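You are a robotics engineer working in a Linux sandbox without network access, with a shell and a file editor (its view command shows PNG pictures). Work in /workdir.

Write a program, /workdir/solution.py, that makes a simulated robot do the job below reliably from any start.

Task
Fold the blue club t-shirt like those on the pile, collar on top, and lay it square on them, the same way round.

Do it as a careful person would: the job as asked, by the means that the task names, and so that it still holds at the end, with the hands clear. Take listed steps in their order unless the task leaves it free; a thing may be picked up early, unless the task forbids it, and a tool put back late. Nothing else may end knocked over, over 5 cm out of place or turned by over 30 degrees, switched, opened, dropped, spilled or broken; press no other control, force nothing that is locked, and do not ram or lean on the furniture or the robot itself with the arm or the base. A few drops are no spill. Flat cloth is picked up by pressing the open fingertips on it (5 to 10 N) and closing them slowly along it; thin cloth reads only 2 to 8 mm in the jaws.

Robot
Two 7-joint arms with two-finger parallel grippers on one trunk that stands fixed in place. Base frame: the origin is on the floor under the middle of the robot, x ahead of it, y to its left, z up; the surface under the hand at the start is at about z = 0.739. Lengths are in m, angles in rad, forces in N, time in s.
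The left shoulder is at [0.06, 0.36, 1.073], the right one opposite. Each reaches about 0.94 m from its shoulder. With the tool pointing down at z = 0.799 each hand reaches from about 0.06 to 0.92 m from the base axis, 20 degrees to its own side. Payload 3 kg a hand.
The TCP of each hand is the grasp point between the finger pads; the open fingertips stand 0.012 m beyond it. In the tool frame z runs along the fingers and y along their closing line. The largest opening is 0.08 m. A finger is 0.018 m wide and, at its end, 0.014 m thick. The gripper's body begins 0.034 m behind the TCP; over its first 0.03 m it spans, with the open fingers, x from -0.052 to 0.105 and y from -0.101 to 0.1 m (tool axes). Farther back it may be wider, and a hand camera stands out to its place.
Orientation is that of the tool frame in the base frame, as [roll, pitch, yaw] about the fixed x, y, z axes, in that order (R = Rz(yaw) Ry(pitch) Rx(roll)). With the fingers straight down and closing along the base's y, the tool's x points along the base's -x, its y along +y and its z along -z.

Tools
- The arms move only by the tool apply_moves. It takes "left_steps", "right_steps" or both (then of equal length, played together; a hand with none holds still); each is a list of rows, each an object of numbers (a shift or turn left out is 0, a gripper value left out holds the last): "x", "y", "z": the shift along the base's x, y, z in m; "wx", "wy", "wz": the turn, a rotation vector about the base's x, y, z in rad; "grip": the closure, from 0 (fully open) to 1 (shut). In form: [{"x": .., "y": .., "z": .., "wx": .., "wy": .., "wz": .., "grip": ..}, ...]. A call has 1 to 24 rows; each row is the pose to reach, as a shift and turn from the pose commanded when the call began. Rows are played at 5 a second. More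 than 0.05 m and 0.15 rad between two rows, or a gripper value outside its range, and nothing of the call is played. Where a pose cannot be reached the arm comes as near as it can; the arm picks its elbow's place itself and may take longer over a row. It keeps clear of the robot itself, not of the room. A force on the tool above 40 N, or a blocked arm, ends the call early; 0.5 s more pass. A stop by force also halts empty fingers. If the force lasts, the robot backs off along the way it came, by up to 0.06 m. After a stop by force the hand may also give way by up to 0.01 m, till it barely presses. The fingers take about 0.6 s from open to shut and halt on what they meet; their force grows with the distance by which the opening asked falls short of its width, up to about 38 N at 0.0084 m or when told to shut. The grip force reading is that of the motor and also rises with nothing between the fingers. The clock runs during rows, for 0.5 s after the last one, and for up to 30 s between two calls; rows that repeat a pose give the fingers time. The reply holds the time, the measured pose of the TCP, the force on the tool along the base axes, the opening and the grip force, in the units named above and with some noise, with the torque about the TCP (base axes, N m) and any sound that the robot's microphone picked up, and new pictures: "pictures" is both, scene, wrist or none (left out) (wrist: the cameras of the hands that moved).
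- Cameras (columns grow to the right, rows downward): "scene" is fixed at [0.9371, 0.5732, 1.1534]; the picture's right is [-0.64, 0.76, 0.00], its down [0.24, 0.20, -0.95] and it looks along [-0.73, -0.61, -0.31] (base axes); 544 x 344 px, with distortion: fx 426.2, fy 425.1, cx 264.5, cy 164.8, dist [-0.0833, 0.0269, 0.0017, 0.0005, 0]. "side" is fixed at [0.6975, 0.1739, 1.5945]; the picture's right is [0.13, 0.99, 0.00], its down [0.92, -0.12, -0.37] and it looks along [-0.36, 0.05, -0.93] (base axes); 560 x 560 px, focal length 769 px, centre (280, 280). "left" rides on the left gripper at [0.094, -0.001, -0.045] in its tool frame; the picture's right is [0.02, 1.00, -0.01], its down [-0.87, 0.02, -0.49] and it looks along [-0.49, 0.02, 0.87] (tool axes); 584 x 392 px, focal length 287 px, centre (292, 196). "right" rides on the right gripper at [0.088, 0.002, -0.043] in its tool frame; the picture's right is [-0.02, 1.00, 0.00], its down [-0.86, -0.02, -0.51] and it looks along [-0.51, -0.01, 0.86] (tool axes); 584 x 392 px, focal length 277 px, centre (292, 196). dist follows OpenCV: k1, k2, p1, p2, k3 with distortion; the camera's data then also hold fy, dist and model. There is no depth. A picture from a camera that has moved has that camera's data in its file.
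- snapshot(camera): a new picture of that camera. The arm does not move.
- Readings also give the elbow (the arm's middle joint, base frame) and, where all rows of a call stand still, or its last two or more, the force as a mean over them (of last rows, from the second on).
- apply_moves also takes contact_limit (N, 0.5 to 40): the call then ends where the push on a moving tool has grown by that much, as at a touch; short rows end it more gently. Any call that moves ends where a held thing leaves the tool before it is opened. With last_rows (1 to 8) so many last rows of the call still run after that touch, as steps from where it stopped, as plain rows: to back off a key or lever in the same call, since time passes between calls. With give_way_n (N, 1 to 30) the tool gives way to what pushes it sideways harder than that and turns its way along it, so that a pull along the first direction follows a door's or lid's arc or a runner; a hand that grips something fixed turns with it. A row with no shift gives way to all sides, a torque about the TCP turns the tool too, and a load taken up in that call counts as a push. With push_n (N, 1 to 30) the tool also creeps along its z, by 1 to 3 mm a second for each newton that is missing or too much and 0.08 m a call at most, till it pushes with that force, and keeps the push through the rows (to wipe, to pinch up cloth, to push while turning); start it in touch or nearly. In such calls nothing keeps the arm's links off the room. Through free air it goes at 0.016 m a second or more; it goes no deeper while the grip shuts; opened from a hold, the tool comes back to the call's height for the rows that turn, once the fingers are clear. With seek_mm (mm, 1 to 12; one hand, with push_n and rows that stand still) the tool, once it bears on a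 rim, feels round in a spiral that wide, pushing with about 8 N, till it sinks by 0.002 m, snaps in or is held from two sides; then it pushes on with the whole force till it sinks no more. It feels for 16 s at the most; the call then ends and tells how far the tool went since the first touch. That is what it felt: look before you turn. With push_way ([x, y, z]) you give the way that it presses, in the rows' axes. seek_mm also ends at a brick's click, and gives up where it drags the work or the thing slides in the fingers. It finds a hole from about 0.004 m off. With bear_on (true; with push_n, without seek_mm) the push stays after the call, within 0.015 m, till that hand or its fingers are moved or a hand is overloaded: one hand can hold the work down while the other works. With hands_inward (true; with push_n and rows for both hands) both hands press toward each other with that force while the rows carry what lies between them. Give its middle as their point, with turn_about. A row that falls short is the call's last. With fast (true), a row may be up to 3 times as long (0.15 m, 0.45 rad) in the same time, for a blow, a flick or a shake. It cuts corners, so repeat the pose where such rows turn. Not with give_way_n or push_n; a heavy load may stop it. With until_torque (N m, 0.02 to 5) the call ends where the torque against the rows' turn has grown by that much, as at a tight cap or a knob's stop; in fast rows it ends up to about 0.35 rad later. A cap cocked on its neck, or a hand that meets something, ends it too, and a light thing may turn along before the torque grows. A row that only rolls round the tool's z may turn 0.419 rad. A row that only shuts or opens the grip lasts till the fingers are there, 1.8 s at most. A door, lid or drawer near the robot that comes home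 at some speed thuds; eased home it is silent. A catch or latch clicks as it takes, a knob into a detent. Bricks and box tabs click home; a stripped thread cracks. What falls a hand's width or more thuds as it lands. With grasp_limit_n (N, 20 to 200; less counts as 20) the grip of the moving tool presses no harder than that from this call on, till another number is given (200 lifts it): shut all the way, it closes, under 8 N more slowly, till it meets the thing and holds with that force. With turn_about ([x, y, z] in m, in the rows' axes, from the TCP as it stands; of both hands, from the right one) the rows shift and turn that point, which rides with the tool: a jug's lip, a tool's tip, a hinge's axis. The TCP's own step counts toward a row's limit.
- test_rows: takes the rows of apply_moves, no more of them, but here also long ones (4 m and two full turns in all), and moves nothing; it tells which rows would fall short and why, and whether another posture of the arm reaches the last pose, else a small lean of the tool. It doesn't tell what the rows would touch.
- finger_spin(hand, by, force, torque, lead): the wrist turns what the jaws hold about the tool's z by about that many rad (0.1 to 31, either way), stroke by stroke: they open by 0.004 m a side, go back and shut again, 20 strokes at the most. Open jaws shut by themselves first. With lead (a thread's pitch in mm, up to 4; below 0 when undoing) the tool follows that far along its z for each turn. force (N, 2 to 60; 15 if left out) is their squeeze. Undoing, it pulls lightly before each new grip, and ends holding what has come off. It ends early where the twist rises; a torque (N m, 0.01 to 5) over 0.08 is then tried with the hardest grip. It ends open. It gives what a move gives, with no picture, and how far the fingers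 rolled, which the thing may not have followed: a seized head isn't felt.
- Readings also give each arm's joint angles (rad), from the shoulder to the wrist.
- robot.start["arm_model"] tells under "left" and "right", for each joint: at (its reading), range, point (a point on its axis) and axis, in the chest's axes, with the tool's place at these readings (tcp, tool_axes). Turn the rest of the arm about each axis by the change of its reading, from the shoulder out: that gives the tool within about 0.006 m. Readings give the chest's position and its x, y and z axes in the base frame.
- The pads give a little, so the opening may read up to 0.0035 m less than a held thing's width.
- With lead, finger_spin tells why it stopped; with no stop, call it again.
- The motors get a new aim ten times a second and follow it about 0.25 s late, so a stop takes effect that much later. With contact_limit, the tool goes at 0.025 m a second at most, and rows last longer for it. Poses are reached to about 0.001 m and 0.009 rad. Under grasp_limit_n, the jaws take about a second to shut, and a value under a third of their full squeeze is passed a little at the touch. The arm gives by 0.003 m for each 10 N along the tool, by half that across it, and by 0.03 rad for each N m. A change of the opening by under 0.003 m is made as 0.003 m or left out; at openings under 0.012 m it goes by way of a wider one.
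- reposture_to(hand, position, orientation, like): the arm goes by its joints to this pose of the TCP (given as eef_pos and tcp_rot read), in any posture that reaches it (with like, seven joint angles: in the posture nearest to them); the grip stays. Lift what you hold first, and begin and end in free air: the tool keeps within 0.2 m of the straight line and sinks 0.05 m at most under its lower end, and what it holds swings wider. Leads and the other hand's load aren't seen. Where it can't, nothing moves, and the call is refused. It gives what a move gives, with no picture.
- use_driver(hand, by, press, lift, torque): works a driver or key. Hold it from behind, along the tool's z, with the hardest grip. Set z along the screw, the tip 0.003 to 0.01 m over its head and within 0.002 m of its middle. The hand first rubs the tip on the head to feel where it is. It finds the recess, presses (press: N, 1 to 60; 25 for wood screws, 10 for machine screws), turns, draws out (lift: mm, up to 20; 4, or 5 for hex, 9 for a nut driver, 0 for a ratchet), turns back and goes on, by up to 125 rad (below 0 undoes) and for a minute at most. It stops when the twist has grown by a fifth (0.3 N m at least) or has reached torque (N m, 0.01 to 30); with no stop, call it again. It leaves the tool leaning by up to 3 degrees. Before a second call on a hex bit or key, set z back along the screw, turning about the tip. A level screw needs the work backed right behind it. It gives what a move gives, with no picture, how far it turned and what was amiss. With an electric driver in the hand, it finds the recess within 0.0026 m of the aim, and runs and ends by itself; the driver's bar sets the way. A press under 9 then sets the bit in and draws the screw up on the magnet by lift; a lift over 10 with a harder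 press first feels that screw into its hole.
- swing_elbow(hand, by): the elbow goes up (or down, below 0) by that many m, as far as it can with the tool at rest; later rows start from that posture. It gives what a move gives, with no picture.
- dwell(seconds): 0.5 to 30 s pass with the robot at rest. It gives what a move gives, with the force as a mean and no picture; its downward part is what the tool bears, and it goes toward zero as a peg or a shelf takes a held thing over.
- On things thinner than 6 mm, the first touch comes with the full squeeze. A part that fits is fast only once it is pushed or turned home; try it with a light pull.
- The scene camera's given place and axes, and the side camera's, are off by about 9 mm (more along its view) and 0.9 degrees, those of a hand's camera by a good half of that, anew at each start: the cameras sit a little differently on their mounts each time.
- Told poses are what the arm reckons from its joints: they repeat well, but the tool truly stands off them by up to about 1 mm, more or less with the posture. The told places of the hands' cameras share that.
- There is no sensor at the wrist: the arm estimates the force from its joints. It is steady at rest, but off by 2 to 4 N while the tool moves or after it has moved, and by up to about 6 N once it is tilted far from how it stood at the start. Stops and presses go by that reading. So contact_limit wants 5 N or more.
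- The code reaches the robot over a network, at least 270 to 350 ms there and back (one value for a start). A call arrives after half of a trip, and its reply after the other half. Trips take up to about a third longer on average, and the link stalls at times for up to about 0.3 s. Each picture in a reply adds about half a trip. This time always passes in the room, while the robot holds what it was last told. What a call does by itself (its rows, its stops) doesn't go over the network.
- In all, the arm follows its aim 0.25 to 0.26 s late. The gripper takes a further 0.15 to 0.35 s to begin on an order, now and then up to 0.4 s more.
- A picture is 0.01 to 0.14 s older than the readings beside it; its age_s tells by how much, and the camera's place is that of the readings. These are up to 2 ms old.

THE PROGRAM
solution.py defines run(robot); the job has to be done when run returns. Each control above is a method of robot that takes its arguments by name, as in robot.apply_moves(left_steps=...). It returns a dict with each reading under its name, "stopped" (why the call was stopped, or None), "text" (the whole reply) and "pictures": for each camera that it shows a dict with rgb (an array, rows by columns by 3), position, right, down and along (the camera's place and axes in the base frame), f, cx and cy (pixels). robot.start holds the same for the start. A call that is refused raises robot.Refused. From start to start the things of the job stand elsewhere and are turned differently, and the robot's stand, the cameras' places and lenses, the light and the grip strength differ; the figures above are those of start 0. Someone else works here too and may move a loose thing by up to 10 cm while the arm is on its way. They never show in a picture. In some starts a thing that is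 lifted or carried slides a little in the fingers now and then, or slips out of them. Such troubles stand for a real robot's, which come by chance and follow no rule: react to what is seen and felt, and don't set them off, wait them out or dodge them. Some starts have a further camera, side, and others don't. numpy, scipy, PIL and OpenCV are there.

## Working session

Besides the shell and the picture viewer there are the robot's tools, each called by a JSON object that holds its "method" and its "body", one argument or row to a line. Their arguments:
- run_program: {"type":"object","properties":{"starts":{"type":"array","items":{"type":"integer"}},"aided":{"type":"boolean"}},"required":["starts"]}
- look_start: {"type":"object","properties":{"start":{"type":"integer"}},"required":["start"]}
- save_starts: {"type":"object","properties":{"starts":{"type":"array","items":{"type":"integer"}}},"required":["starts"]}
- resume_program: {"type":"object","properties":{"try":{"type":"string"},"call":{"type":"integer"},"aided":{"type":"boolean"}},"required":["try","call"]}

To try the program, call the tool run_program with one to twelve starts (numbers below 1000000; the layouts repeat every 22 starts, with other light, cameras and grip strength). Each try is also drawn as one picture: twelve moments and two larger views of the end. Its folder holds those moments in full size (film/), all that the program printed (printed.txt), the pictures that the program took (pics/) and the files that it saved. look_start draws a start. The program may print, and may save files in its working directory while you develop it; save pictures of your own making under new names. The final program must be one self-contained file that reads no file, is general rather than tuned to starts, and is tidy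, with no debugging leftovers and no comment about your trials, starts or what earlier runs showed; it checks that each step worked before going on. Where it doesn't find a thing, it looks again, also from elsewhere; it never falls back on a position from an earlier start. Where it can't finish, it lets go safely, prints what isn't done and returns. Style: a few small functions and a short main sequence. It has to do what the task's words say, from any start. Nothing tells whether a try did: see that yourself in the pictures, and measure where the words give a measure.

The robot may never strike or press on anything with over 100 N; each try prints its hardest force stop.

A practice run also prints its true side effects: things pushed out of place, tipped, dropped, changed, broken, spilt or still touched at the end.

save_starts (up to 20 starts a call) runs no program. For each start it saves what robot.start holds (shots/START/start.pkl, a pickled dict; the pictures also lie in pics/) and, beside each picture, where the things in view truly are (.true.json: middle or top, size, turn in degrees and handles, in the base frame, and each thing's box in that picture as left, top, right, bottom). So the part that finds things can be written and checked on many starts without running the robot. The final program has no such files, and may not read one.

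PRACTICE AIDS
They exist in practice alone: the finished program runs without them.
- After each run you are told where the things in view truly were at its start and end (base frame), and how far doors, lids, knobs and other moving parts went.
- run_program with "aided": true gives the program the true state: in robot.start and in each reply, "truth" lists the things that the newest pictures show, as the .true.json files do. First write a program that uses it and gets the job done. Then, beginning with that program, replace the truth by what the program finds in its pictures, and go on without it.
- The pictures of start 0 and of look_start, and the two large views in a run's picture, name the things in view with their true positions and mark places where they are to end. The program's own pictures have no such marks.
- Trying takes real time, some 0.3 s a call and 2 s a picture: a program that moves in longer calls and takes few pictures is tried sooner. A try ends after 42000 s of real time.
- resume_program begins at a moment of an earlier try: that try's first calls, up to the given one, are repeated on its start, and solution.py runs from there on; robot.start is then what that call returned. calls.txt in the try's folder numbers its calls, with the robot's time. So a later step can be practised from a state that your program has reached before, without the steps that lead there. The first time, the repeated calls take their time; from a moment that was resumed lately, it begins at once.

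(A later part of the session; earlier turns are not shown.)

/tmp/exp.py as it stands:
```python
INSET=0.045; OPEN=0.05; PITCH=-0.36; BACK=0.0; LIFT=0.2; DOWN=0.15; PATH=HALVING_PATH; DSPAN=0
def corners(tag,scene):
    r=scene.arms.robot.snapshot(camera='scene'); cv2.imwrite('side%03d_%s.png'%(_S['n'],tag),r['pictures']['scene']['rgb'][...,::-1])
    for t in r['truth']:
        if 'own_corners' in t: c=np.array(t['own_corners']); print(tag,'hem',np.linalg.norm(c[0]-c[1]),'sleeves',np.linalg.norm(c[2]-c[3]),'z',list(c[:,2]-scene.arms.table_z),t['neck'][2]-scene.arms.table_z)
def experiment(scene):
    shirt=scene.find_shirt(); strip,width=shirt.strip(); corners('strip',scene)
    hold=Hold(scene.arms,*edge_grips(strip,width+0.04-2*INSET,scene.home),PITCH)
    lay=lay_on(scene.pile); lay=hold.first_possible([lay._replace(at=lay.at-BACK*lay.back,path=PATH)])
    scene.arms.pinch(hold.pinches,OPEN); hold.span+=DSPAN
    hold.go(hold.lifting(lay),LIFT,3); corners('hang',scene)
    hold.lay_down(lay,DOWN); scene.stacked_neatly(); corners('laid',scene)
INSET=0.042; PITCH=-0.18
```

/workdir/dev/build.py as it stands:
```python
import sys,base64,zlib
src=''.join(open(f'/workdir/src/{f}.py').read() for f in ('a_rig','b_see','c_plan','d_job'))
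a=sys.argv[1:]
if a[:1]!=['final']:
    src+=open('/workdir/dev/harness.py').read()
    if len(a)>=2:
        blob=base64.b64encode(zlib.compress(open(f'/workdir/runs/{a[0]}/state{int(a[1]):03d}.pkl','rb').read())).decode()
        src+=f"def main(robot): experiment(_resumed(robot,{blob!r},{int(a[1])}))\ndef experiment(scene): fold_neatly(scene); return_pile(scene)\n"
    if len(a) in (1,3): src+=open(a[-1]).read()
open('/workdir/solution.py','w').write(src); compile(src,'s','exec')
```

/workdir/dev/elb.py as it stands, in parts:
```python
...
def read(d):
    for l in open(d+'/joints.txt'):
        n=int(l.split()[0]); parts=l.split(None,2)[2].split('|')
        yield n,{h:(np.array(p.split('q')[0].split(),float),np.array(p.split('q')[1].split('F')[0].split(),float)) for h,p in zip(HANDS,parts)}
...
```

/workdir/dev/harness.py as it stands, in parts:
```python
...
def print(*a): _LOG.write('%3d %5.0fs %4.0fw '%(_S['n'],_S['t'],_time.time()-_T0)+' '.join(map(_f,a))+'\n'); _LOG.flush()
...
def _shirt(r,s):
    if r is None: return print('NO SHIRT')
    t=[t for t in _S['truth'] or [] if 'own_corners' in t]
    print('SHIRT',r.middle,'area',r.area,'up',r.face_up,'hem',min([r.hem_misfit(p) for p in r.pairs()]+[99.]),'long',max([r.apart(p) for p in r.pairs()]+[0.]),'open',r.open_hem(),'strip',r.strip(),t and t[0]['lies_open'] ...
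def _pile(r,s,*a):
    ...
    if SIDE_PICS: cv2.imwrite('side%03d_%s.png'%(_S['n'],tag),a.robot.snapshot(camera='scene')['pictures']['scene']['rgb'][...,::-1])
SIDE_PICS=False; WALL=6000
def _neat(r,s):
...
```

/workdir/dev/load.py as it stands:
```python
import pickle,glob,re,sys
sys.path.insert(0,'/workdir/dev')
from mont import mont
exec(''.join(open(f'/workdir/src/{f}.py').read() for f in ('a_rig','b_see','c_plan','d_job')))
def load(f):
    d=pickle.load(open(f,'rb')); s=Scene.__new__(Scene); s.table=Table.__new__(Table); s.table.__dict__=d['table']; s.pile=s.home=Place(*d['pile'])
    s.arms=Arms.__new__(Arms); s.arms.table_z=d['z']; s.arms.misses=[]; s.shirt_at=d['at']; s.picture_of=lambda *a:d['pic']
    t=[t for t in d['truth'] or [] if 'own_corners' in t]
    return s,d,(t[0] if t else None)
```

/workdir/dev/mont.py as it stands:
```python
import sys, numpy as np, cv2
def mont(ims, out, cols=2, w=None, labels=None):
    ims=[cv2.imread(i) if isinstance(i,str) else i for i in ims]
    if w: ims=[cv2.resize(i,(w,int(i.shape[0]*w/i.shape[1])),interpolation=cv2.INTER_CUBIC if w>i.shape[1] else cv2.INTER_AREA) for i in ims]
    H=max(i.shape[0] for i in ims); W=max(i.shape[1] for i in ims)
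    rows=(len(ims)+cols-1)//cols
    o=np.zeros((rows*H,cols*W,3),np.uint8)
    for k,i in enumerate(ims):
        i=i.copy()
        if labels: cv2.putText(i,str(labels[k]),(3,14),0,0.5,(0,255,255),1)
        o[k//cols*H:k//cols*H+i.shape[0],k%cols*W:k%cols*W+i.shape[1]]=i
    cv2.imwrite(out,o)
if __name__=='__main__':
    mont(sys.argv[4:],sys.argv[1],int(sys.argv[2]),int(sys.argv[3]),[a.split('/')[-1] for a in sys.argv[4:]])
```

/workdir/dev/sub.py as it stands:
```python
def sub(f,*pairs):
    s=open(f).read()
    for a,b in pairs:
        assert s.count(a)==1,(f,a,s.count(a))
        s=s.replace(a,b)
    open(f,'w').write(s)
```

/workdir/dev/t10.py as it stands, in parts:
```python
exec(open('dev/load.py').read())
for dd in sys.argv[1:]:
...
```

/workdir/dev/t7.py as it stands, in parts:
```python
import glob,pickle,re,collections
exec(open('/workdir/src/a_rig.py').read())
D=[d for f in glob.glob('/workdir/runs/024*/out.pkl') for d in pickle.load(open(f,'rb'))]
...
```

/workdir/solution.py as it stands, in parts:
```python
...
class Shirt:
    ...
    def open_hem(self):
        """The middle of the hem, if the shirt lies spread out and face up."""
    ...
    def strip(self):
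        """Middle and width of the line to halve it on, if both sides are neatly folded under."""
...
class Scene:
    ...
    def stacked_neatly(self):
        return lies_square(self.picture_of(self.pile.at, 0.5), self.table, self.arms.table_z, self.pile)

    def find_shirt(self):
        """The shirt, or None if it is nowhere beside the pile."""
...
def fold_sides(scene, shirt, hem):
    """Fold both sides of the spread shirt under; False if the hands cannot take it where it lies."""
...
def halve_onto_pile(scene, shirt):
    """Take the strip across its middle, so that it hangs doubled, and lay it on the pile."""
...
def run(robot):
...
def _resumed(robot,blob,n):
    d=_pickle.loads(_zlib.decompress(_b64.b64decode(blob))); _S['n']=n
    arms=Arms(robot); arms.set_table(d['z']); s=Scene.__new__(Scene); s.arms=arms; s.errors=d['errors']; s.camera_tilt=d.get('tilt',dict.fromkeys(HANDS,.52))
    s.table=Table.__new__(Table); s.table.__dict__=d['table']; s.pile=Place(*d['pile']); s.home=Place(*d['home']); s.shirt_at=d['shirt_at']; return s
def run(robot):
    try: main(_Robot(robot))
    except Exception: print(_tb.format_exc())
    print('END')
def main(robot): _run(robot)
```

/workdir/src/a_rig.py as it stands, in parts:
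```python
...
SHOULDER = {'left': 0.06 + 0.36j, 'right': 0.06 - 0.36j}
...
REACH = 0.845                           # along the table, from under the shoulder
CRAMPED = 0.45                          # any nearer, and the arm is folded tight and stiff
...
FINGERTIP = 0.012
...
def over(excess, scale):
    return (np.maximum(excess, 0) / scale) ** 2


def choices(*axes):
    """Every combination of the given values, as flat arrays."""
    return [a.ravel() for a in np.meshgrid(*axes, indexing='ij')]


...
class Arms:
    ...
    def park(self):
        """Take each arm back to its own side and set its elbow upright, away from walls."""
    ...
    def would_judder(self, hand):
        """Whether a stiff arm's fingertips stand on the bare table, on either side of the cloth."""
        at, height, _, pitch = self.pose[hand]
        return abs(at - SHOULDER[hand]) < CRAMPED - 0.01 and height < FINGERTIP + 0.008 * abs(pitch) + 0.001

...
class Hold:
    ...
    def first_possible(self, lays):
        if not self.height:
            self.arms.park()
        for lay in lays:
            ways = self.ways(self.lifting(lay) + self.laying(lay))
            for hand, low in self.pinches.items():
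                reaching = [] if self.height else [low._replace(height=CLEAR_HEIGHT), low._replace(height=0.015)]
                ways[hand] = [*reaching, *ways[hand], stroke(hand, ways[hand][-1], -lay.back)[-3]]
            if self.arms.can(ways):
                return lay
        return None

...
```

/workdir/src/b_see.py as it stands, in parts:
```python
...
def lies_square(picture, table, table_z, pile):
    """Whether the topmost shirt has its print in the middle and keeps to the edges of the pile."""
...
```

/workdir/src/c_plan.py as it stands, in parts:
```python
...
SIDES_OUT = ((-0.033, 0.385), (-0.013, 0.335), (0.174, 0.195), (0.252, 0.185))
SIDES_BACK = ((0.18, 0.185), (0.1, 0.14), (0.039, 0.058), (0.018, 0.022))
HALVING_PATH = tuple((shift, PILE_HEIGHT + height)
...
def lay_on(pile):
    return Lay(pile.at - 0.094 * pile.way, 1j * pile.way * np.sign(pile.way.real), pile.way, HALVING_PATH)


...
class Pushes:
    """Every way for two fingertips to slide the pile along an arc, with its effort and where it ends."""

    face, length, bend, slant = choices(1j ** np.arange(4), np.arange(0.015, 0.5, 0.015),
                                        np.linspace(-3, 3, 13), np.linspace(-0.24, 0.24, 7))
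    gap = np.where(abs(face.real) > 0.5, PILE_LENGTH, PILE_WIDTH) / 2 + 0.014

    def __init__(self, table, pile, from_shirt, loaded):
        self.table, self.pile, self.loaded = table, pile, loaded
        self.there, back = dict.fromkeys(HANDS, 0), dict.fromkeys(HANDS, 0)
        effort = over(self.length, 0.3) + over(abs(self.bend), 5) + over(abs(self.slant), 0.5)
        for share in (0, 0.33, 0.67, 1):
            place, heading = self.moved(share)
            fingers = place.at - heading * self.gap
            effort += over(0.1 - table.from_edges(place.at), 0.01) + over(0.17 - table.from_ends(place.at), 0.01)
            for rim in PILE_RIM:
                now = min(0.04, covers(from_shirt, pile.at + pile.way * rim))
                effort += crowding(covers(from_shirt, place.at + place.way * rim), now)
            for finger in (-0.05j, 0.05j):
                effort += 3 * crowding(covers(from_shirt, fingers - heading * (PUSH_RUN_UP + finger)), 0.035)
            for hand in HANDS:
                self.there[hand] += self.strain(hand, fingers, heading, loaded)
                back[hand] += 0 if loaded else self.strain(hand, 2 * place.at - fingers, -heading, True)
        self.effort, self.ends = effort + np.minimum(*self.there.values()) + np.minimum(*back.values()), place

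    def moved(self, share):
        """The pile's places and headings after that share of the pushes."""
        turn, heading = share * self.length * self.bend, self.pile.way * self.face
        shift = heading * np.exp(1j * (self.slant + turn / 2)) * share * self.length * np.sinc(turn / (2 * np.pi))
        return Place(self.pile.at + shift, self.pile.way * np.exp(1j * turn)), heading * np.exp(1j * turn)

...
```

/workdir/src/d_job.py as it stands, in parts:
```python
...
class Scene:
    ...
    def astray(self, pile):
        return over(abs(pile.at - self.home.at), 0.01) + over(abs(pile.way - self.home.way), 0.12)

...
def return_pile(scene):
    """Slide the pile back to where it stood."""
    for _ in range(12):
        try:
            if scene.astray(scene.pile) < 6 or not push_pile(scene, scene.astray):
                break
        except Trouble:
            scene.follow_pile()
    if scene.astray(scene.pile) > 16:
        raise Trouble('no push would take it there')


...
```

```bash
cd /workdir && python3 - <<'E'
exec(open('dev/sub.py').read())
sub('src/c_plan.py',
("""    face, length, bend, slant = choices(1j ** np.arange(4), np.arange(0.015, 0.5, 0.015),
                                        np.linspace(-3, 3, 13), np.linspace(-0.24, 0.24, 7))
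""","""    face, length, bend = choices(1j ** np.arange(4), np.arange(0.01, 0.5, 0.01), np.linspace(-3.5, 3.5, 29))
"""),
(" + over(abs(self.bend), 5) + over(abs(self.slant), 0.5)"," + over(abs(self.bend), 5)"),
("np.exp(1j * (self.slant + turn / 2))","np.exp(0.5j * turn)"))
E
sed -i 's/Pool(8)/Pool(2)/' dev/t3.py; time python3 dev/t3.py
```

```text
 0 r1 near 0.31 | E0.47 pin  4.8 str  5.6 p1 lay  1.4 gap 0.050 0.19 back 2 1.3 R0.76 ov-0.05 | E0.47 pin  4.9 str  5.6 p1 lay  1.0 gap 0.046 0.16 back 2 1.8 R0.74 ov-0.04
 1 r0 near 0.28 | E0.47 pin  2.1 str 12.2 p2 lay  5.0 gap 0.046 0.15 back 2 5.7 R0.66 ov-0.03 | E0.47 pin  4.9 str 12.2 p2 lay  4.4 gap 0.040 0.17 back 3 2.6 R0.68 ov-0.05
 2 r0 near 0.33 | E0.47 pin  3.4 str  9.8 p1 lay  2.3 gap 0.047 0.21 back 1 0.6 R0.74 ov-0.02 | E0.47 pin  4.9 str  7.8 p2 lay  2.9 gap 0.044 0.19 back 2 6.0 R0.71 ov-0.01
 3 r0 near 0.37 | E0.47 pin  5.3 str 11.3 p2 lay  1.5 gap 0.038 0.22 back 3 0.3 R0.79 ov-0.01 | E0.47 pin  4.9 str  9.5 p2 lay  2.8 gap 0.042 0.25 back 3 0.2 R0.76 ov0.01
 4 r0 near 0.29 | E0.31 pin  0.8 str  7.8 p2 lay  6.5 gap 0.027 0.15 back 2 0.6 R0.72 ov-0.03 | E0.47 pin  3.2 str  7.8 p4 lay  1.4 gap 0.038 0.18 back 2 1.0 R0.72 ov-0.02
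 5 r0 near 0.34 | E0.47 pin  2.7 str 11.4 p3 lay  2.9 gap 0.046 0.25 back 2 3.2 R0.76 ov-0.01 | E0.47 pin  4.9 str  9.8 p4 lay  1.3 gap 0.034 0.20 back 2 1.2 R0.76 ov-0.03
 6 r1 near 0.50 | E0.31 pin  4.7 str 28.0 p2 lay  5.6 gap 0.030 0.23 back 1 0.7 R0.81 ov0.03 | E0.31 pin  7.3 str 28.0 p2 lay  8.1 gap 0.022 0.24 back 1 1.9 R0.81 ov0.02
 7 r1 near 0.36 | E0.47 pin  4.1 str 10.2 p2 lay  1.9 gap 0.028 0.23 back 2 3.4 R0.77 ov-0.00 | E0.47 pin  4.9 str  8.5 p1 lay  2.0 gap 0.048 0.25 back 2 2.7 R0.78 ov-0.00
 8 r1 near 0.28 | E0.47 pin  4.8 str  6.0 p2 lay  3.4 gap 0.033 0.18 back 1 1.2 R0.72 ov-0.06 | E0.47 pin  4.9 str  6.0 p2 lay  2.3 gap 0.038 0.18 back 2 2.0 R0.72 ov-0.06
 9 r1 near 0.27 | E0.47 pin  4.8 str  5.5 p1 lay  2.0 gap 0.042 0.20 back 0 4.7 R0.74 ov-0.06 | E0.47 pin  4.9 str  5.5 p1 lay  2.4 gap 0.044 0.22 back 0 0.4 R0.77 ov-0.08
10 r0 near 0.39 | E0.47 pin  5.4 str 13.2 p1 lay  2.7 gap 0.049 0.24 back 1 0.3 R0.78 ov0.00 | E0.47 pin  3.2 str 13.2 p1 lay  3.4 gap 0.042 0.22 back 1 1.3 R0.79 ov-0.00
11 r1 near 0.53 | E0.31 pin  7.5 str 35.5 p2 lay  6.3 gap 0.022 0.26 back 1 5.8 R0.82 ov0.04 | E0.31 pin  9.9 str 35.5 p2 lay  6.8 gap 0.038 0.26 back 2 1.2 R0.85 ov0.01
12 r0 near 0.36 | E0.47 pin  3.9 str 11.4 p1 lay  1.9 gap 0.047 0.22 back 1 0.9 R0.74 ov0.03 | E0.47 pin  3.0 str 11.4 p1 lay  2.5 gap 0.042 0.23 back 1 3.0 R0.75 ov0.00
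13 r0 near 0.29 | E0.47 pin  5.3 str 10.5 p2 lay  4.1 gap 0.044 0.21 back 2 3.7 R0.73 ov-0.06 | E0.47 pin  4.9 str  8.0 p1 lay  1.8 gap 0.033 0.19 back 1 0.6 R0.74 ov-0.05
14 r1 near 0.35 | E0.47 pin  3.9 str 12.3 p1 lay  2.2 gap 0.045 0.14 back 2 1.1 R0.72 ov0.01 | E0.47 pin  3.4 str 12.3 p1 lay  2.5 gap 0.044 0.17 back 2 1.3 R0.76 ov-0.01
15 r0 near 0.28 | E0.47 pin  2.1 str  9.2 p1 lay  2.4 gap 0.046 0.16 back 1 1.0 R0.70 ov-0.04 | E0.47 pin  4.9 str  9.2 p1 lay  4.0 gap 0.051 0.17 back 1 1.6 R0.69 ov-0.04
16 r1 near 0.31 | E0.47 pin  4.8 str  6.3 p1 lay  1.8 gap 0.048 0.19 back 2 0.9 R0.76 ov-0.03 | E0.47 pin  4.9 str  6.3 p1 lay  1.3 gap 0.054 0.18 back 2 2.5 R0.75 ov-0.02
17 r1 near 0.35 | E0.47 pin  2.9 str  9.3 p1 lay  1.8 gap 0.048 0.20 back 1 5.2 R0.76 ov-0.00 | E0.47 pin  3.4 str  9.3 p1 lay  2.1 gap 0.046 0.21 back 1 1.3 R0.77 ov-0.01
18 r1 near 0.27 | E0.47 pin  2.1 str  7.0 p3 lay  1.8 gap 0.043 0.20 back 2 1.8 R0.72 ov-0.05 | E0.47 pin  4.9 str  7.0 p3 lay  2.4 gap 0.050 0.21 back 2 0.3 R0.74 ov-0.07
19 r0 near 0.52 | E0.31 pin 15.5 str 33.4 p3 lay  8.7 gap 0.018 0.22 back 2 1.8 R0.80 ov0.03 | E0.31 pin  7.3 str 33.4 p3 lay  8.2 gap 0.029 0.24 back 2 0.8 R0.80 ov0.03
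20 r0 near 0.36 | E0.47 pin  3.7 str 14.5 p4 lay  3.2 gap 0.024 0.18 back 2 5.4 R0.71 ov0.03 | E0.47 pin  4.9 str 12.9 p3 lay  6.1 gap 0.031 0.21 back 2 0.5 R0.71 ov0.02
21 r1 near 0.34 | E0.47 pin  2.7 str 10.4 p2 lay  1.4 gap 0.053 0.27 back 2 0.4 R0.79 ov-0.01 | E0.47 pin  4.9 str  8.5 p2 lay  2.2 gap 0.044 0.26 back 3 1.9 R0.77 ov-0.01
24 r1 near 0.27 | E0.47 pin  2.1 str  7.9 p1 lay  1.7 gap 0.051 0.17 back 1 1.0 R0.73 ov-0.05 | E0.47 pin  4.9 str  7.9 p1 lay  3.0 gap 0.053 0.18 back 1 0.7 R0.73 ov-0.04
real	1m21.097s
user	2m26.024s
sys	0m1.298s
```

```bash
cd /workdir && python3 - <<'E'
exec(open('dev/sub.py').read())
sub('src/d_job.py',
("""    for _ in range(12):
        try:
            if scene.astray(scene.pile) < 6 or not""","""    for enough in range(5, 17):
        try:
            if scene.astray(scene.pile) < enough or not"""))
sub('src/a_rig.py',
("< CRAMPED - 0.01 and height < FINGERTIP + 0.008 * abs(pitch) + 0.001","< CRAMPED + 0.05 and height < FINGERTIP + 0.008 * abs(pitch) + 0.0015"),
("""        if not self.height:
            self.arms.park()
        for lay""","""        if any(abs(low.at - SHOULDER[hand]) > REACH + 0.025 for hand, low in self.pinches.items()):
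            return None
        if not self.height:
            self.arms.park()
        for lay"""))
E
grep -B1 -H "> fold_sides" runs/03[89]*/log.txt | grep SHIRT | sed -E 's/runs\///; s/\/log.txt-/ /' | cut -c1-150
python3 - <<'E'
import glob,re
R=[]
for f in glob.glob('/workdir/runs/03[2-9]*/log.txt'):
    L=open(f).read().split('\n')
    for i,l in enumerate(L):
        if '  pinch {' in l:
            for h,x,y in re.findall(r'([lr]):\[\((-?[\d.]+),(-?[\d.]+)\)',l):
                r=abs(complex(float(x),float(y))-(0.06+(0.36j if h=='l' else -0.36j)))
                if r>0.83: R.append((round(r,3),any('met nothing' in m for m in L[i:i+5]),any('no cloth' in m for m in L[i:i+5])))
print(sorted(R))
E
```

```text
038_start10 124   317s 2099w SHIRT (0.663,0.130) area 0.164 up True hem 1.122 long 0.563 open P[(0.869,0.030) 156] strip None 0.930
038_start10 272   734s 4296w SHIRT (0.663,0.125) area 0.156 up True hem 1.784 long 0.541 open P[(0.859,0.031) 156] strip None 0.870
038_start11 160   408s 2478w SHIRT (0.691,-0.105) area 0.106 up True hem 1.114 long 0.444 open P[(0.554,-0.165) 20] strip None 0.590
038_start13 173   439s 2863w SHIRT (0.568,-0.010) area 0.145 up True hem 1.244 long 0.557 open P[(0.368,-0.101) 30] strip None 0.820
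038_start14 223   540s 3364w SHIRT (0.626,-0.051) area 0.160 up True hem 0.723 long 0.552 open P[(0.843,-0.116) 163] strip None 0.890
038_start15 151   404s 2747w SHIRT (0.564,-0.025) area 0.152 up True hem 1.130 long 0.531 open P[(0.399,-0.171) 38] strip None 0.840
038_start15 349   910s 5270w SHIRT (0.619,-0.017) area 0.170 up True hem 3.646 long 0.570 open P[(0.839,-0.095) 165] strip None 0.950
038_start17 278   713s 4087w SHIRT (0.643,-0.023) area 0.167 up True hem 0.910 long 0.551 open P[(0.420,-0.083) 15] strip None 0.930
038_start18 165   423s 2602w SHIRT (0.573,-0.032) area 0.139 up True hem 0.899 long 0.520 open P[(0.409,-0.178) 40] strip None 0.780
038_start18 255   645s 3986w SHIRT (0.690,0.007) area 0.143 up True hem 2.773 long 0.530 open P[(0.701,-0.204) 94] strip None 0.800
038_start19 140   370s 2367w SHIRT (0.727,0.135) area 0.113 up True hem 0.666 long 0.448 open P[(0.879,0.078) 160] strip None 0.610
038_start20 142   371s 2435w SHIRT (0.628,-0.037) area 0.159 up True hem 1.038 long 0.550 open P[(0.845,-0.100) 161] strip None 0.880
038_start21 189   495s 3208w SHIRT (0.566,-0.064) area 0.137 up True hem 1.599 long 0.499 open P[(0.386,-0.159) 24] strip None 0.770
038_start9 306   863s 5638w SHIRT (0.607,-0.021) area 0.153 up True hem 1.008 long 0.530 open P[(0.830,-0.073) 173] strip None 0.840
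039_start11 152   393s 1889w SHIRT (0.733,0.109) area 0.101 up True hem 2.616 long 0.440 open P[(0.890,0.059) 159] strip None 0.560
039_start19 249   625s 4128w SHIRT (0.722,0.124) area 0.108 up True hem 0.913 long 0.467 open P[(0.875,0.064) 162] strip None 0.600
039_start22 157   429s 2499w SHIRT (0.612,-0.048) area 0.157 up True hem 0.536 long 0.550 open P[(0.390,-0.114) 20] strip None 0.870
039_start24 179   462s 3000w SHIRT (0.626,-0.060) area 0.155 up True hem 0.589 long 0.549 open P[(0.435,0.033) -26] strip None 0.850
039_start24 406  1082s 5974w SHIRT (0.598,-0.036) area 0.164 up True hem 1.316 long 0.550 open P[(0.820,-0.080) 170] strip None 0.900
039_start31 336   887s 5769w SHIRT (0.555,-0.037) area 0.157 up True hem 3.013 long 0.544 open P[(0.385,-0.178) 42] strip None 0.890
039_start32 230   572s 4009w SHIRT (0.617,-0.032) area 0.164 up True hem 0.806 long 0.562 open P[(0.838,-0.082) 170] strip None 0.900
039_start35 148   397s 2853w SHIRT (0.603,-0.032) area 0.155 up True hem 1.625 long 0.538 open P[(0.817,-0.084) 168] strip None 0.860
039_start37 166   444s 2901w SHIRT (0.553,-0.046) area 0.158 up True hem 2.385 long 0.532 open P[(0.380,-0.177) 35] strip None 0.870
039_start37 370  1016s 5947w SHIRT (0.563,-0.051) area 0.158 up True hem 0.532 long 0.540 open P[(0.387,-0.199) 40] strip None 0.870
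039_start39 359   963s 5631w SHIRT (0.623,-0.026) area 0.161 up True hem 1.558 long 0.564 open P[(0.840,-0.082) 170] strip None 0.910
039_start40 187   513s 3263w SHIRT (0.577,-0.039) area 0.164 up True hem 2.145 long 0.550 open P[(0.397,-0.168) 31] strip None 0.920
039_start43 250   637s 4282w SHIRT (0.625,-0.017) area 0.157 up True hem 0.220 long 0.566 open P[(0.403,-0.029) 6] strip None 0.880
039_start6 190   532s 3552w SHIRT (0.667,-0.123) area 0.103 up True hem 2.177 long 0.442 open P[(0.532,-0.207) 29] strip None 0.580
[(0.83, False, False), (0.83, False, False), (0.831, False, False), (0.831, False, False), (0.831, False, False), (0.832, False, False), (0.833, False, False), (0.833, False, False), (0.834, False, False), (0.834, False, False), (0.834, False, False), (0.834, False, False), (0.834, False, False), (0.834, False, False), (0.835, False, False), (0.835, False, False), (0.835, False, False), (0.836, False, False), (0.836, False, False), (0.836, False, False), (0.837, False, False), (0.838, False, False), (0.838, False, False), (0.839, False, False), (0.839, False, False), (0.839, False, False), (0.84, False, False), (0.84, False, False), (0.841, False, False), (0.842, False, False), (0.844, False, False), (0.844, False, False), (0.844, False, False), (0.845, False, False), (0.846, False, False), (0.846, False, False), (0.846, False, False), (0.847, False, False), (0.847, False, False), (0.847, False, False), (0.848, False, False), (0.848, False, False), (0.85, False, False), (0.851, False, False), (0.852, False, False), (0.856, False, False), (0.861, False, False), (0.863, False, False), (0.882, False, False), (0.883, False, False), (0.887, True, False), (0.888, True, False), (0.892, True, False)]
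```

```bash
cd /workdir && sed -i 's/> REACH + 0.025 for hand, low/> REACH + 0.033 for hand, low/' src/a_rig.py && cat > dev/multi.py <<'E'
# usage: multi.py exp.py "VAR=.." run:call ...
import sys,base64,zlib,subprocess
subprocess.run(['python3','/workdir/dev/build.py'],check=True)
B={}
for a in sys.argv[3:]:
    r,c=a.split(':'); c=int(c)
    t=[float(l.split()[1][:-1]) for l in open(f'/workdir/runs/{r}/log.txt') if l.split() and l.split()[0]==str(c)][0]
    B[t]=(a,c,base64.b64encode(zlib.compress(open(f'/workdir/runs/{r}/state{c:03d}.pkl','rb').read())).decode())
s=f"_B={B!r}\ndef main(robot):\n    global KEY\n    KEY,c,b=_B[min(_B,key=lambda t:abs(t-robot.start['t']))]; print('FROM',KEY); experiment(_resumed(robot,b,c))\n"
s+=open(sys.argv[1]).read()+'\n'+sys.argv[2]+'\n'
open('/workdir/solution.py','a').write(s); compile(open('/workdir/solution.py').read(),'s','exec')
E
cat > dev/e21.py <<'E'
HALVE=True
def experiment(scene):
    shirt=scene.find_shirt(); fold_sides(scene,shirt,shirt.open_hem()); shirt=scene.find_shirt()
    if HALVE and shirt.strip() and halve_onto_pile(scene,shirt): scene.stacked_neatly()
E
echo "038_start10:124 038_start20:142 039_start22:157 039_start35:148 039_start37:166 039_start11:152" > dev/set1
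python3 dev/multi.py dev/e21.py "SIDES_BACK=((0.18,0.185),(0.12,0.14),(0.07,0.075),(0.018,0.022))" $(cat dev/set1); python3 dev/t8.py runs/038_start{10,20} runs/039_start{22,35,37,11}
```

```text
038_start10    143 back  -45  -98   97 |  -89  108 |  -91  110 | hem  -57   51 ptp 0.208 len -0.382 0.106 fill 0.91 True
038_start10    292 back  -45 -102   96 |  -79  110 | -101  109 | hem  -52   53 ptp 0.214 len -0.387 0.107 fill 0.87 True
038_start20    162 back  -50 -107   98 |  -84  111 |  -96  112 | hem  -41   56 ptp 0.221 len -0.378 0.112 fill 0.87 True
039_start22    178 back  -40 -107  100 | -101   99 | -104   88 | hem  -89   44 ptp 0.208 len -0.367 0.115 fill 0.92 True
039_start35    169 back  130  -98   92 |  -85  107 |  -96  117 | hem  -55   72 ptp 0.215 len -0.391 0.096 fill 0.86 True
039_start37    187 back  130  -97  113 |  -90  117 |  -97  113 | hem  -73   87 ptp 0.214 len -0.365 0.114 fill 0.94 True
039_start11    176 back  -30 -104   97 |  -97  101 | -105   90 | hem  -69    8 ptp 0.207 len -0.353 0.107 fill 0.89 True
```

{"method": "resume_program", "body": {
  "try": "039_start22",
  "call": 157,
  "aided": true
}}

```text
start 22: the program ran to its end; ended at 619 s after 63 calls; force stops 0; side effects: club pile was pushed out of place; picture: runs/040_start22/film.png
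truly, at the start (base frame, m): blue club t-shirt middle [0.632, 0.034, 0.777], its own corners (two of the hem, then the upper outer ends) [[0.557, 0.005, 0.749], [0.64, 0.004, 0.752], [0.672, -0.043, 0.748], [0.535, 0.074, 0.748]], the middle of its top edge [0.727, 0.072, 0.757], 18% lying open; folded club t-shirt middle [0.759, -0.252, 0.778], turned -92.0 degrees; folded club t-shirt middle [0.77, -0.264, 0.758], turned -94.0 degrees
truly, at the end (base frame, m): blue club t-shirt middle [0.68, -0.147, 0.803], its own corners (two of the hem, then the upper outer ends) [[0.761, -0.089, 0.807], [0.796, -0.195, 0.795], [0.751, -0.129, 0.806], [0.744, -0.164, 0.809]], the middle of its top edge [0.795, -0.126, 0.788], 27% lying open
```

{"method": "resume_program", "body": {
  "try": "039_start37",
  "call": 166,
  "aided": true
}}

```text
start 37: the program ran to its end; ended at 617 s after 55 calls; force stops 0; side effects: club pile was pushed out of place; picture: runs/041_start37/film.png
truly, at the start (base frame, m): blue club t-shirt middle [0.572, -0.038, 0.776], its own corners (two of the hem, then the upper outer ends) [[0.492, -0.048, 0.747], [0.572, -0.069, 0.75], [0.593, -0.121, 0.747], [0.486, 0.024, 0.747]], the middle of its top edge [0.672, -0.023, 0.755], 18% lying open; folded club t-shirt middle [0.627, -0.499, 0.777], turned -116.0 degrees; folded club t-shirt middle [0.632, -0.505, 0.756], turned -118.0 degrees
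truly, at the end (base frame, m): blue club t-shirt middle [0.643, -0.202, 0.803], its own corners (two of the hem, then the upper outer ends) [[0.725, -0.167, 0.804], [0.736, -0.193, 0.797], [0.695, -0.153, 0.818], [0.708, -0.205, 0.802]], the middle of its top edge [0.777, -0.182, 0.792], 28% lying open
```

```bash
cd /workdir; ls -ld --time-style=full-iso runs/04*/log.txt; tail -qn1 runs/04*/log.txt; python3 dev/t8.py runs/04*; grep -h STACK runs/04*/log.txt
```

```text
-rw-r--r-- 1 agent agent 1524 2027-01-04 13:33:55.524497420 +0000 runs/040_start22/log.txt
-rw-r--r-- 1 agent agent 1609 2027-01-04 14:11:10.040591668 +0000 runs/041_start37/log.txt
220   618s 1989w END
221   615s 2166w END
040_start22    178 back  -40 -105   90 | -100   95 | -101   94 | hem  -74   28 ptp 0.201 len -0.372 0.113 fill 0.93 True
041_start37    188 back  130  -95  101 |  -82  104 |  -90   84 | hem  -25    5 ptp 0.200 len -0.342 0.116 fill 0.90 True
220   618s 1989w STACK True -0.119 0.127 -0.108 0.104 W [0.182 0.198 0.209 0.212] fill 0.906 [P[(0.022,-0.002) 0]] [0.078]
221   615s 2166w STACK True -0.120 0.134 -0.104 0.117 W [0.187 0.205 0.217 0.221] fill 0.883 [P[(0.003,-0.004) -1]] [0.083]
```

```bash
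cd /workdir; cut -c1-200 runs/040_start22/log.txt | grep -v "  lay"; python3 dev/looks.py 4 380 0.27 runs/040_start22/look*_shirt.pkl runs/040_start22/look*stack*.pkl runs/041_start37/look*_shirt.pkl runs/041_start37/look*stack*.pkl
```

```text
  0     0s 1415w FROM 039_start22:157
161   437s 1420w SHIRT (0.612,-0.048) area 0.157 up True hem 0.554 long 0.552 open P[(0.389,-0.114) 19] strip None 0.870
161   437s 1420w > fold_sides
168   459s 1501w   pinch {l:[(0.753,0.104) 0.025 -2.815 0.000] r:[(0.385,-0.020) 0.025 0.327 0.000]} {l:[3.800 19.400] r:[4.800 23.700]} [0.015 0.015]
170   465s 1545w   taut 0.397 {l:[3.800 19.000] r:[4.800 23.900]}
173   474s 1622w   = True
178   486s 1630w SHIRT (0.583,0.202) area 0.090 up True hem 23.009 long 0.497 open None strip [P[(0.579,0.195) 50] 0.196] 0.510
178   486s 1630w > halve_onto_pile
178   486s 1630w > push_pile
190   528s 1666w PILE P[(0.712,-0.298) 18] true [P[(0.711,-0.297) 19] P[(0.726,-0.288) 19]] z 0.748
190   528s 1666w   = True
190   528s 1666w > push_pile
201   566s 1697w PILE P[(0.677,-0.143) 10] true [P[(0.677,-0.142) 11] P[(0.691,-0.142) 11]] z 0.748
201   566s 1697w   = True
204   573s 1701w SHIRT (0.583,0.202) area 0.090 up True hem 24.637 long 0.497 open None strip [P[(0.579,0.195) 50] 0.196] 0.510
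211   594s 1843w   pinch {l:[(0.532,0.235) 0.025 -0.694 -0.210] r:[(0.626,0.156) 0.025 2.448 -0.210]} {l:[6.100 18.800] r:[7.700 8.700]} [0.018 0.018]
214   607s 1981w   = True
220   618s 1989w STACK True -0.119 0.127 -0.108 0.104 W [0.182 0.198 0.209 0.212] fill 0.906 [P[(0.022,-0.002) 0]] [0.078]
220   618s 1989w END
```

View /workdir/v/m.png

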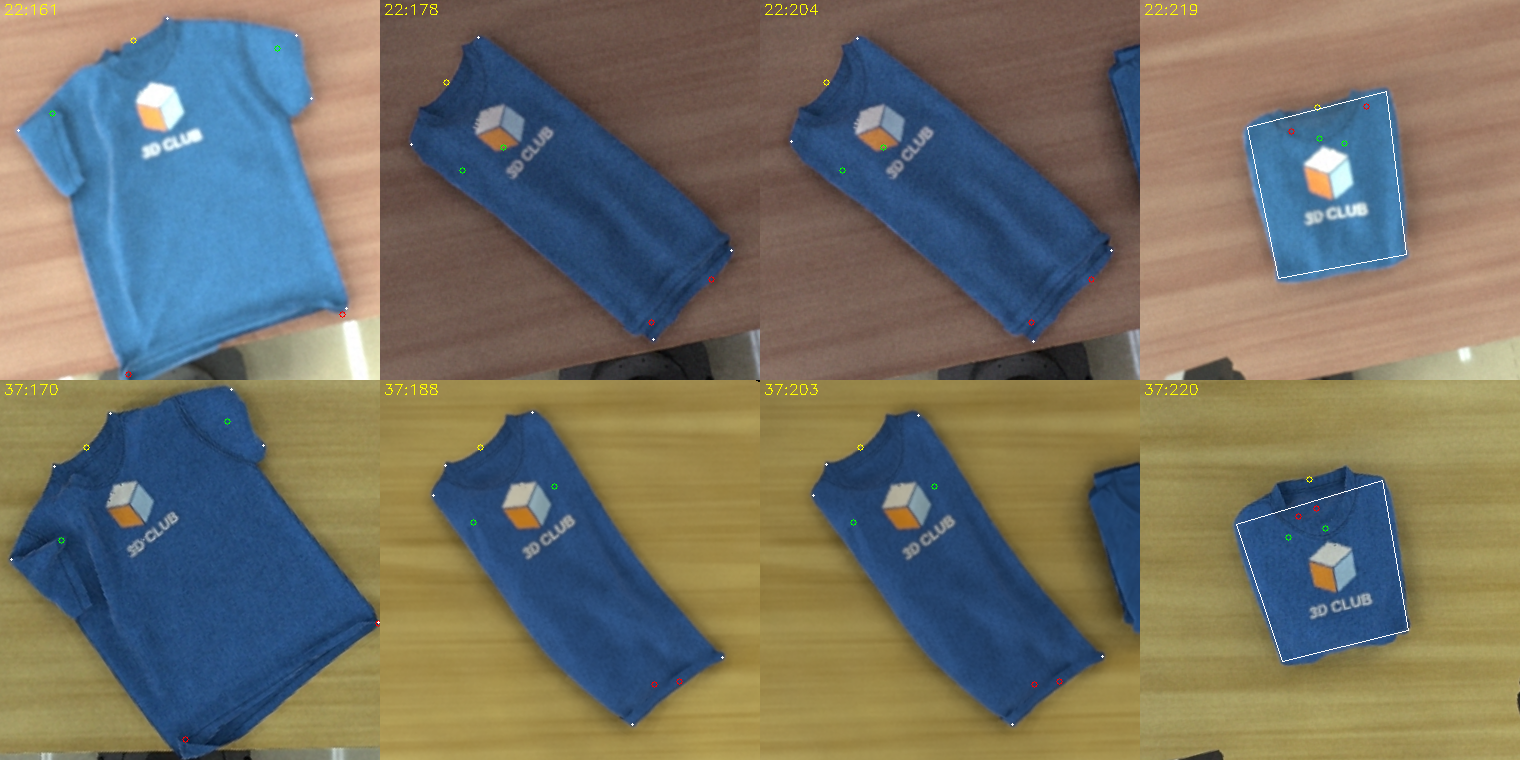

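```bash
cd /workdir; python3 dev/multi.py dev/e21.py "HALVE=False;SIDES_BACK=((0.18,0.185),(0.12,0.13),(0.07,0.062),(0.035,0.028),(0.012,0.022))" $(cat dev/set1)
```

```text
(no output)
```

{"method": "resume_program", "body": {
  "try": "039_start22",
  "call": 157,
  "aided": true
}}

```text
start 22: the program ran to its end; ended at 484 s after 21 calls; force stops 0; side effects: club pile was pushed out of place; picture: runs/042_start22/film.png
truly, at the start (base frame, m): blue club t-shirt middle [0.632, 0.034, 0.777], its own corners (two of the hem, then the upper outer ends) [[0.557, 0.005, 0.749], [0.64, 0.004, 0.752], [0.672, -0.043, 0.748], [0.535, 0.074, 0.748]], the middle of its top edge [0.727, 0.072, 0.757], 18% lying open; folded club t-shirt middle [0.759, -0.252, 0.778], turned -92.0 degrees; folded club t-shirt middle [0.77, -0.264, 0.758], turned -94.0 degrees
truly, at the end (base frame, m): blue club t-shirt middle [0.587, 0.223, 0.756], its own corners (two of the hem, then the upper outer ends) [[0.4, 0.083, 0.751], [0.451, 0.014, 0.749], [0.596, 0.365, 0.751], [0.677, 0.313, 0.752]], the middle of its top edge [0.728, 0.382, 0.749], 49% lying open
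```

{"method": "resume_program", "body": {
  "try": "039_start37",
  "call": 166,
  "aided": true
}}

```text
start 37: the program ran to its end; ended at 508 s after 22 calls; force stops 0; side effects: none; picture: runs/043_start37/film.png
truly, at the start (base frame, m): blue club t-shirt middle [0.572, -0.038, 0.776], its own corners (two of the hem, then the upper outer ends) [[0.492, -0.048, 0.747], [0.572, -0.069, 0.75], [0.593, -0.121, 0.747], [0.486, 0.024, 0.747]], the middle of its top edge [0.672, -0.023, 0.755], 18% lying open; folded club t-shirt middle [0.627, -0.499, 0.777], turned -116.0 degrees; folded club t-shirt middle [0.632, -0.505, 0.756], turned -118.0 degrees
truly, at the end (base frame, m): blue club t-shirt middle [0.601, 0.099, 0.753], its own corners (two of the hem, then the upper outer ends) [[0.376, -0.024, 0.748], [0.465, -0.102, 0.747], [0.663, 0.23, 0.756], [0.713, 0.142, 0.747]], the middle of its top edge [0.771, 0.229, 0.748], 53% lying open; folded club t-shirt middle [0.627, -0.499, 0.777], turned -116.0 degrees
```

```bash
cd /workdir; python3 dev/t8.py runs/04*
```

```text
040_start22    178 back  -40 -105   90 | -100   95 | -101   94 | hem  -74   28 ptp 0.201 len -0.372 0.113 fill 0.93 True
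041_start37    188 back  130  -95  101 |  -82  104 |  -90   84 | hem  -25    5 ptp 0.200 len -0.342 0.116 fill 0.90 True
042_start22    178 back  -40 -106   84 |  -95   89 | -101   82 | hem  -60   23 ptp 0.196 len -0.368 0.114 fill 0.90 True
043_start37    188 back  130  -94  115 |  -83  116 |  -88  112 | hem  -48   70 ptp 0.210 len -0.363 0.114 fill 0.92 True
```

```bash
cd /workdir; cat > dev/t11.py <<'E'
exec(open('dev/load.py').read())
for f in sys.argv[1:]:
    s,d,t=load(f); P=[q for q in d['truth'] or [] if q['name'].startswith('fold')]
    if not t: continue
    c=np.array(t['own_corners']+[t['neck']]); z=(c[:,0]+1j*c[:,1]-s.pile.at)/s.pile.way
    print(f[5:].replace('_stack_pile.pkl','').replace('_start',':').replace('/look',' '),lies_square(d['pic'],s.table,d['z'],s.pile),' '.join('(%4.0f %4.0f %2.0f)'%(1e3*a.real,1e3*a.imag,1e3*(b-d['z'])) for a,b in zip(z,c[:,2])),np.round(t.get('size',0),3),t.get('yaw'),t['lies_open'])
print(t)
E
python3 dev/t11.py runs/0{38,39,40,41}*/look*stack*.pkl
```

```text
038:10 322 False (  98   64 50) (  74  -96 44) ( 109  -73 43) (  44   10 54) ( 126   13 36) 0 None 0.32
038:11 1714 True ( -99  272  3) ( -15  219  2) ( 100  557  1) ( 188  532  8) ( 211  624  2) 0 None 0.53
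038:13 235 False (  98   92 45) (  83  -95 52) (  69   23 56) (  59    8 51) ( 125   -1 39) 0 None 0.3
038:14 273 True (  87   69 55) (  85  -62 50) (  69   -6 49) (  45  -16 67) ( 123   33 35) 0 None 0.3
038:14 334 True (  89   62 53) (  83  -68 48) (  66  -13 48) (  44  -21 66) ( 123   24 33) 0 None 0.3
038:15 201 False (  98   55 48) (  88 -109 33) (  80  -51 58) (  77  -10 47) ( 131  -22 33) 0 None 0.32
038:17 328 False (  95   50 51) (  85  -83 44) (  69  -36 51) (  37   -3 62) ( 123    3 39) 0 None 0.31
038:20 203 True ( 105   58 49) ( 105  -62 45) (  56   14 56) (  33    6 69) ( 118   30 41) 0 None 0.29
038:20 231 True ( 109   41 48) (  99  -77 45) (  57    2 55) (  33   -3 68) ( 121   15 41) 0 None 0.29
038:21 252 False (  60    2 53) (  76  -19 52) (  50    9 65) (  75    9 51) ( 123    3 44) 0 None 0.31
039:11 207 True ( 114  101 38) (  49  -93 44) (  57  -38 49) (  34  -18 53) ( 117  -15 43) 0 None 0.3
039:11 233 True ( 118   95 38) (  42  -96 43) (  53  -41 49) (  32  -19 53) ( 115  -21 43) 0 None 0.3
039:19 315 True (  80   71 55) (  64 -117  4) (  37  -13 45) (  73  -53 70) ( 119  -22 42) 0 None 0.3
039:19 342 True (  80   76 54) (  63 -108  2) (  36   -7 45) (  73  -48 69) ( 119  -16 41) 0 None 0.3
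039:22 209 True (  84   69 43) (  92  -82 44) (  45    4 57) (  72  -29 61) ( 124  -15 38) 0 None 0.29
039:22 235 True (  78   73 43) (  91  -78 44) (  41    8 57) (  69  -26 60) ( 122  -10 35) 0 None 0.29
039:24 251 False (  93   87 43) (  82  -63 55) (  72   36 55) (  45   12 58) ( 132   -4 31) 0 None 0.29
039:32 282 True ( 114   52 46) (  85  -72 55) (  75   41 55) (  72  -35 52) ( 128  -15 38) 0 None 0.28
039:35 199 True (  81   98 42) (  73  -72 43) (  72   32 65) (  68   -3 47) ( 125    4 37) 0 None 0.29
039:35 226 True (  74   98 42) (  70  -71 43) (  67   33 65) (  62   -2 47) ( 119    5 36) 0 None 0.29
039:37 218 False (  97   77 51) (  88  -81 49) (  76   19 59) (  60   -4 49) ( 124   -7 37) 0 None 0.31
039:40 248 True ( 103   97 51) ( 102  -59 49) (  60   28 61) (  75   -3 48) ( 123  -19 42) 0 None 0.3
039:40 274 False (  91  110 51) ( 104  -44 49) (  53   38 61) (  71    8 48) ( 121   -4 42) 0 None 0.3
039:43 312 False (  93  107 39) (  98  -51 50) (  70   20 49) (  84   55 50) ( 132    1 31) 0 None 0.32
040:22 219 True (  92   38 59) ( 107  -72 47) (  75    1 58) (  62  -32 61) ( 119   -4 40) 0 None 0.27
041:37 220 True (  84   27 58) (  89   -1 51) (  58   47 72) (  59   -6 56) ( 132    1 46) 0 None 0.28
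{'name': 'blue club t-shirt', 'centre': [0.643, -0.202, 0.803], 'corners': [[0.714, -0.079, 0.8], [0.518, -0.145, 0.804], [0.563, -0.323, 0.798], [0.776, -0.286, 0.801]], 'top_z': 0.829, 'own_corners': [[0.725, -0.167, 0.804], [0.736, -0.193, 0.797], [0.695, -0.153, 0.818], [0.708, -0.205, 0.802]], 'lies_open': 0.28, 'neck': [0.777, -0.182, 0.792]}
```

```bash
cd /workdir && python3 - <<'E'
exec(open('dev/sub.py').read())
sub('src/c_plan.py',
("SIDES_BACK = ((0.18, 0.185), (0.1, 0.14), (0.039, 0.058), (0.018, 0.022))","SIDES_BACK = ((0.18, 0.185), (0.12, 0.138), (0.07, 0.071), (0.04, 0.038), (0.016, 0.022))"),
("pile.at - 0.094 * pile.way","pile.at - 0.098 * pile.way"))
E
sed -i 's/WALL=6000/WALL=8000/' dev/harness.py; python3 dev/build.py
```

```text
(no output)
```

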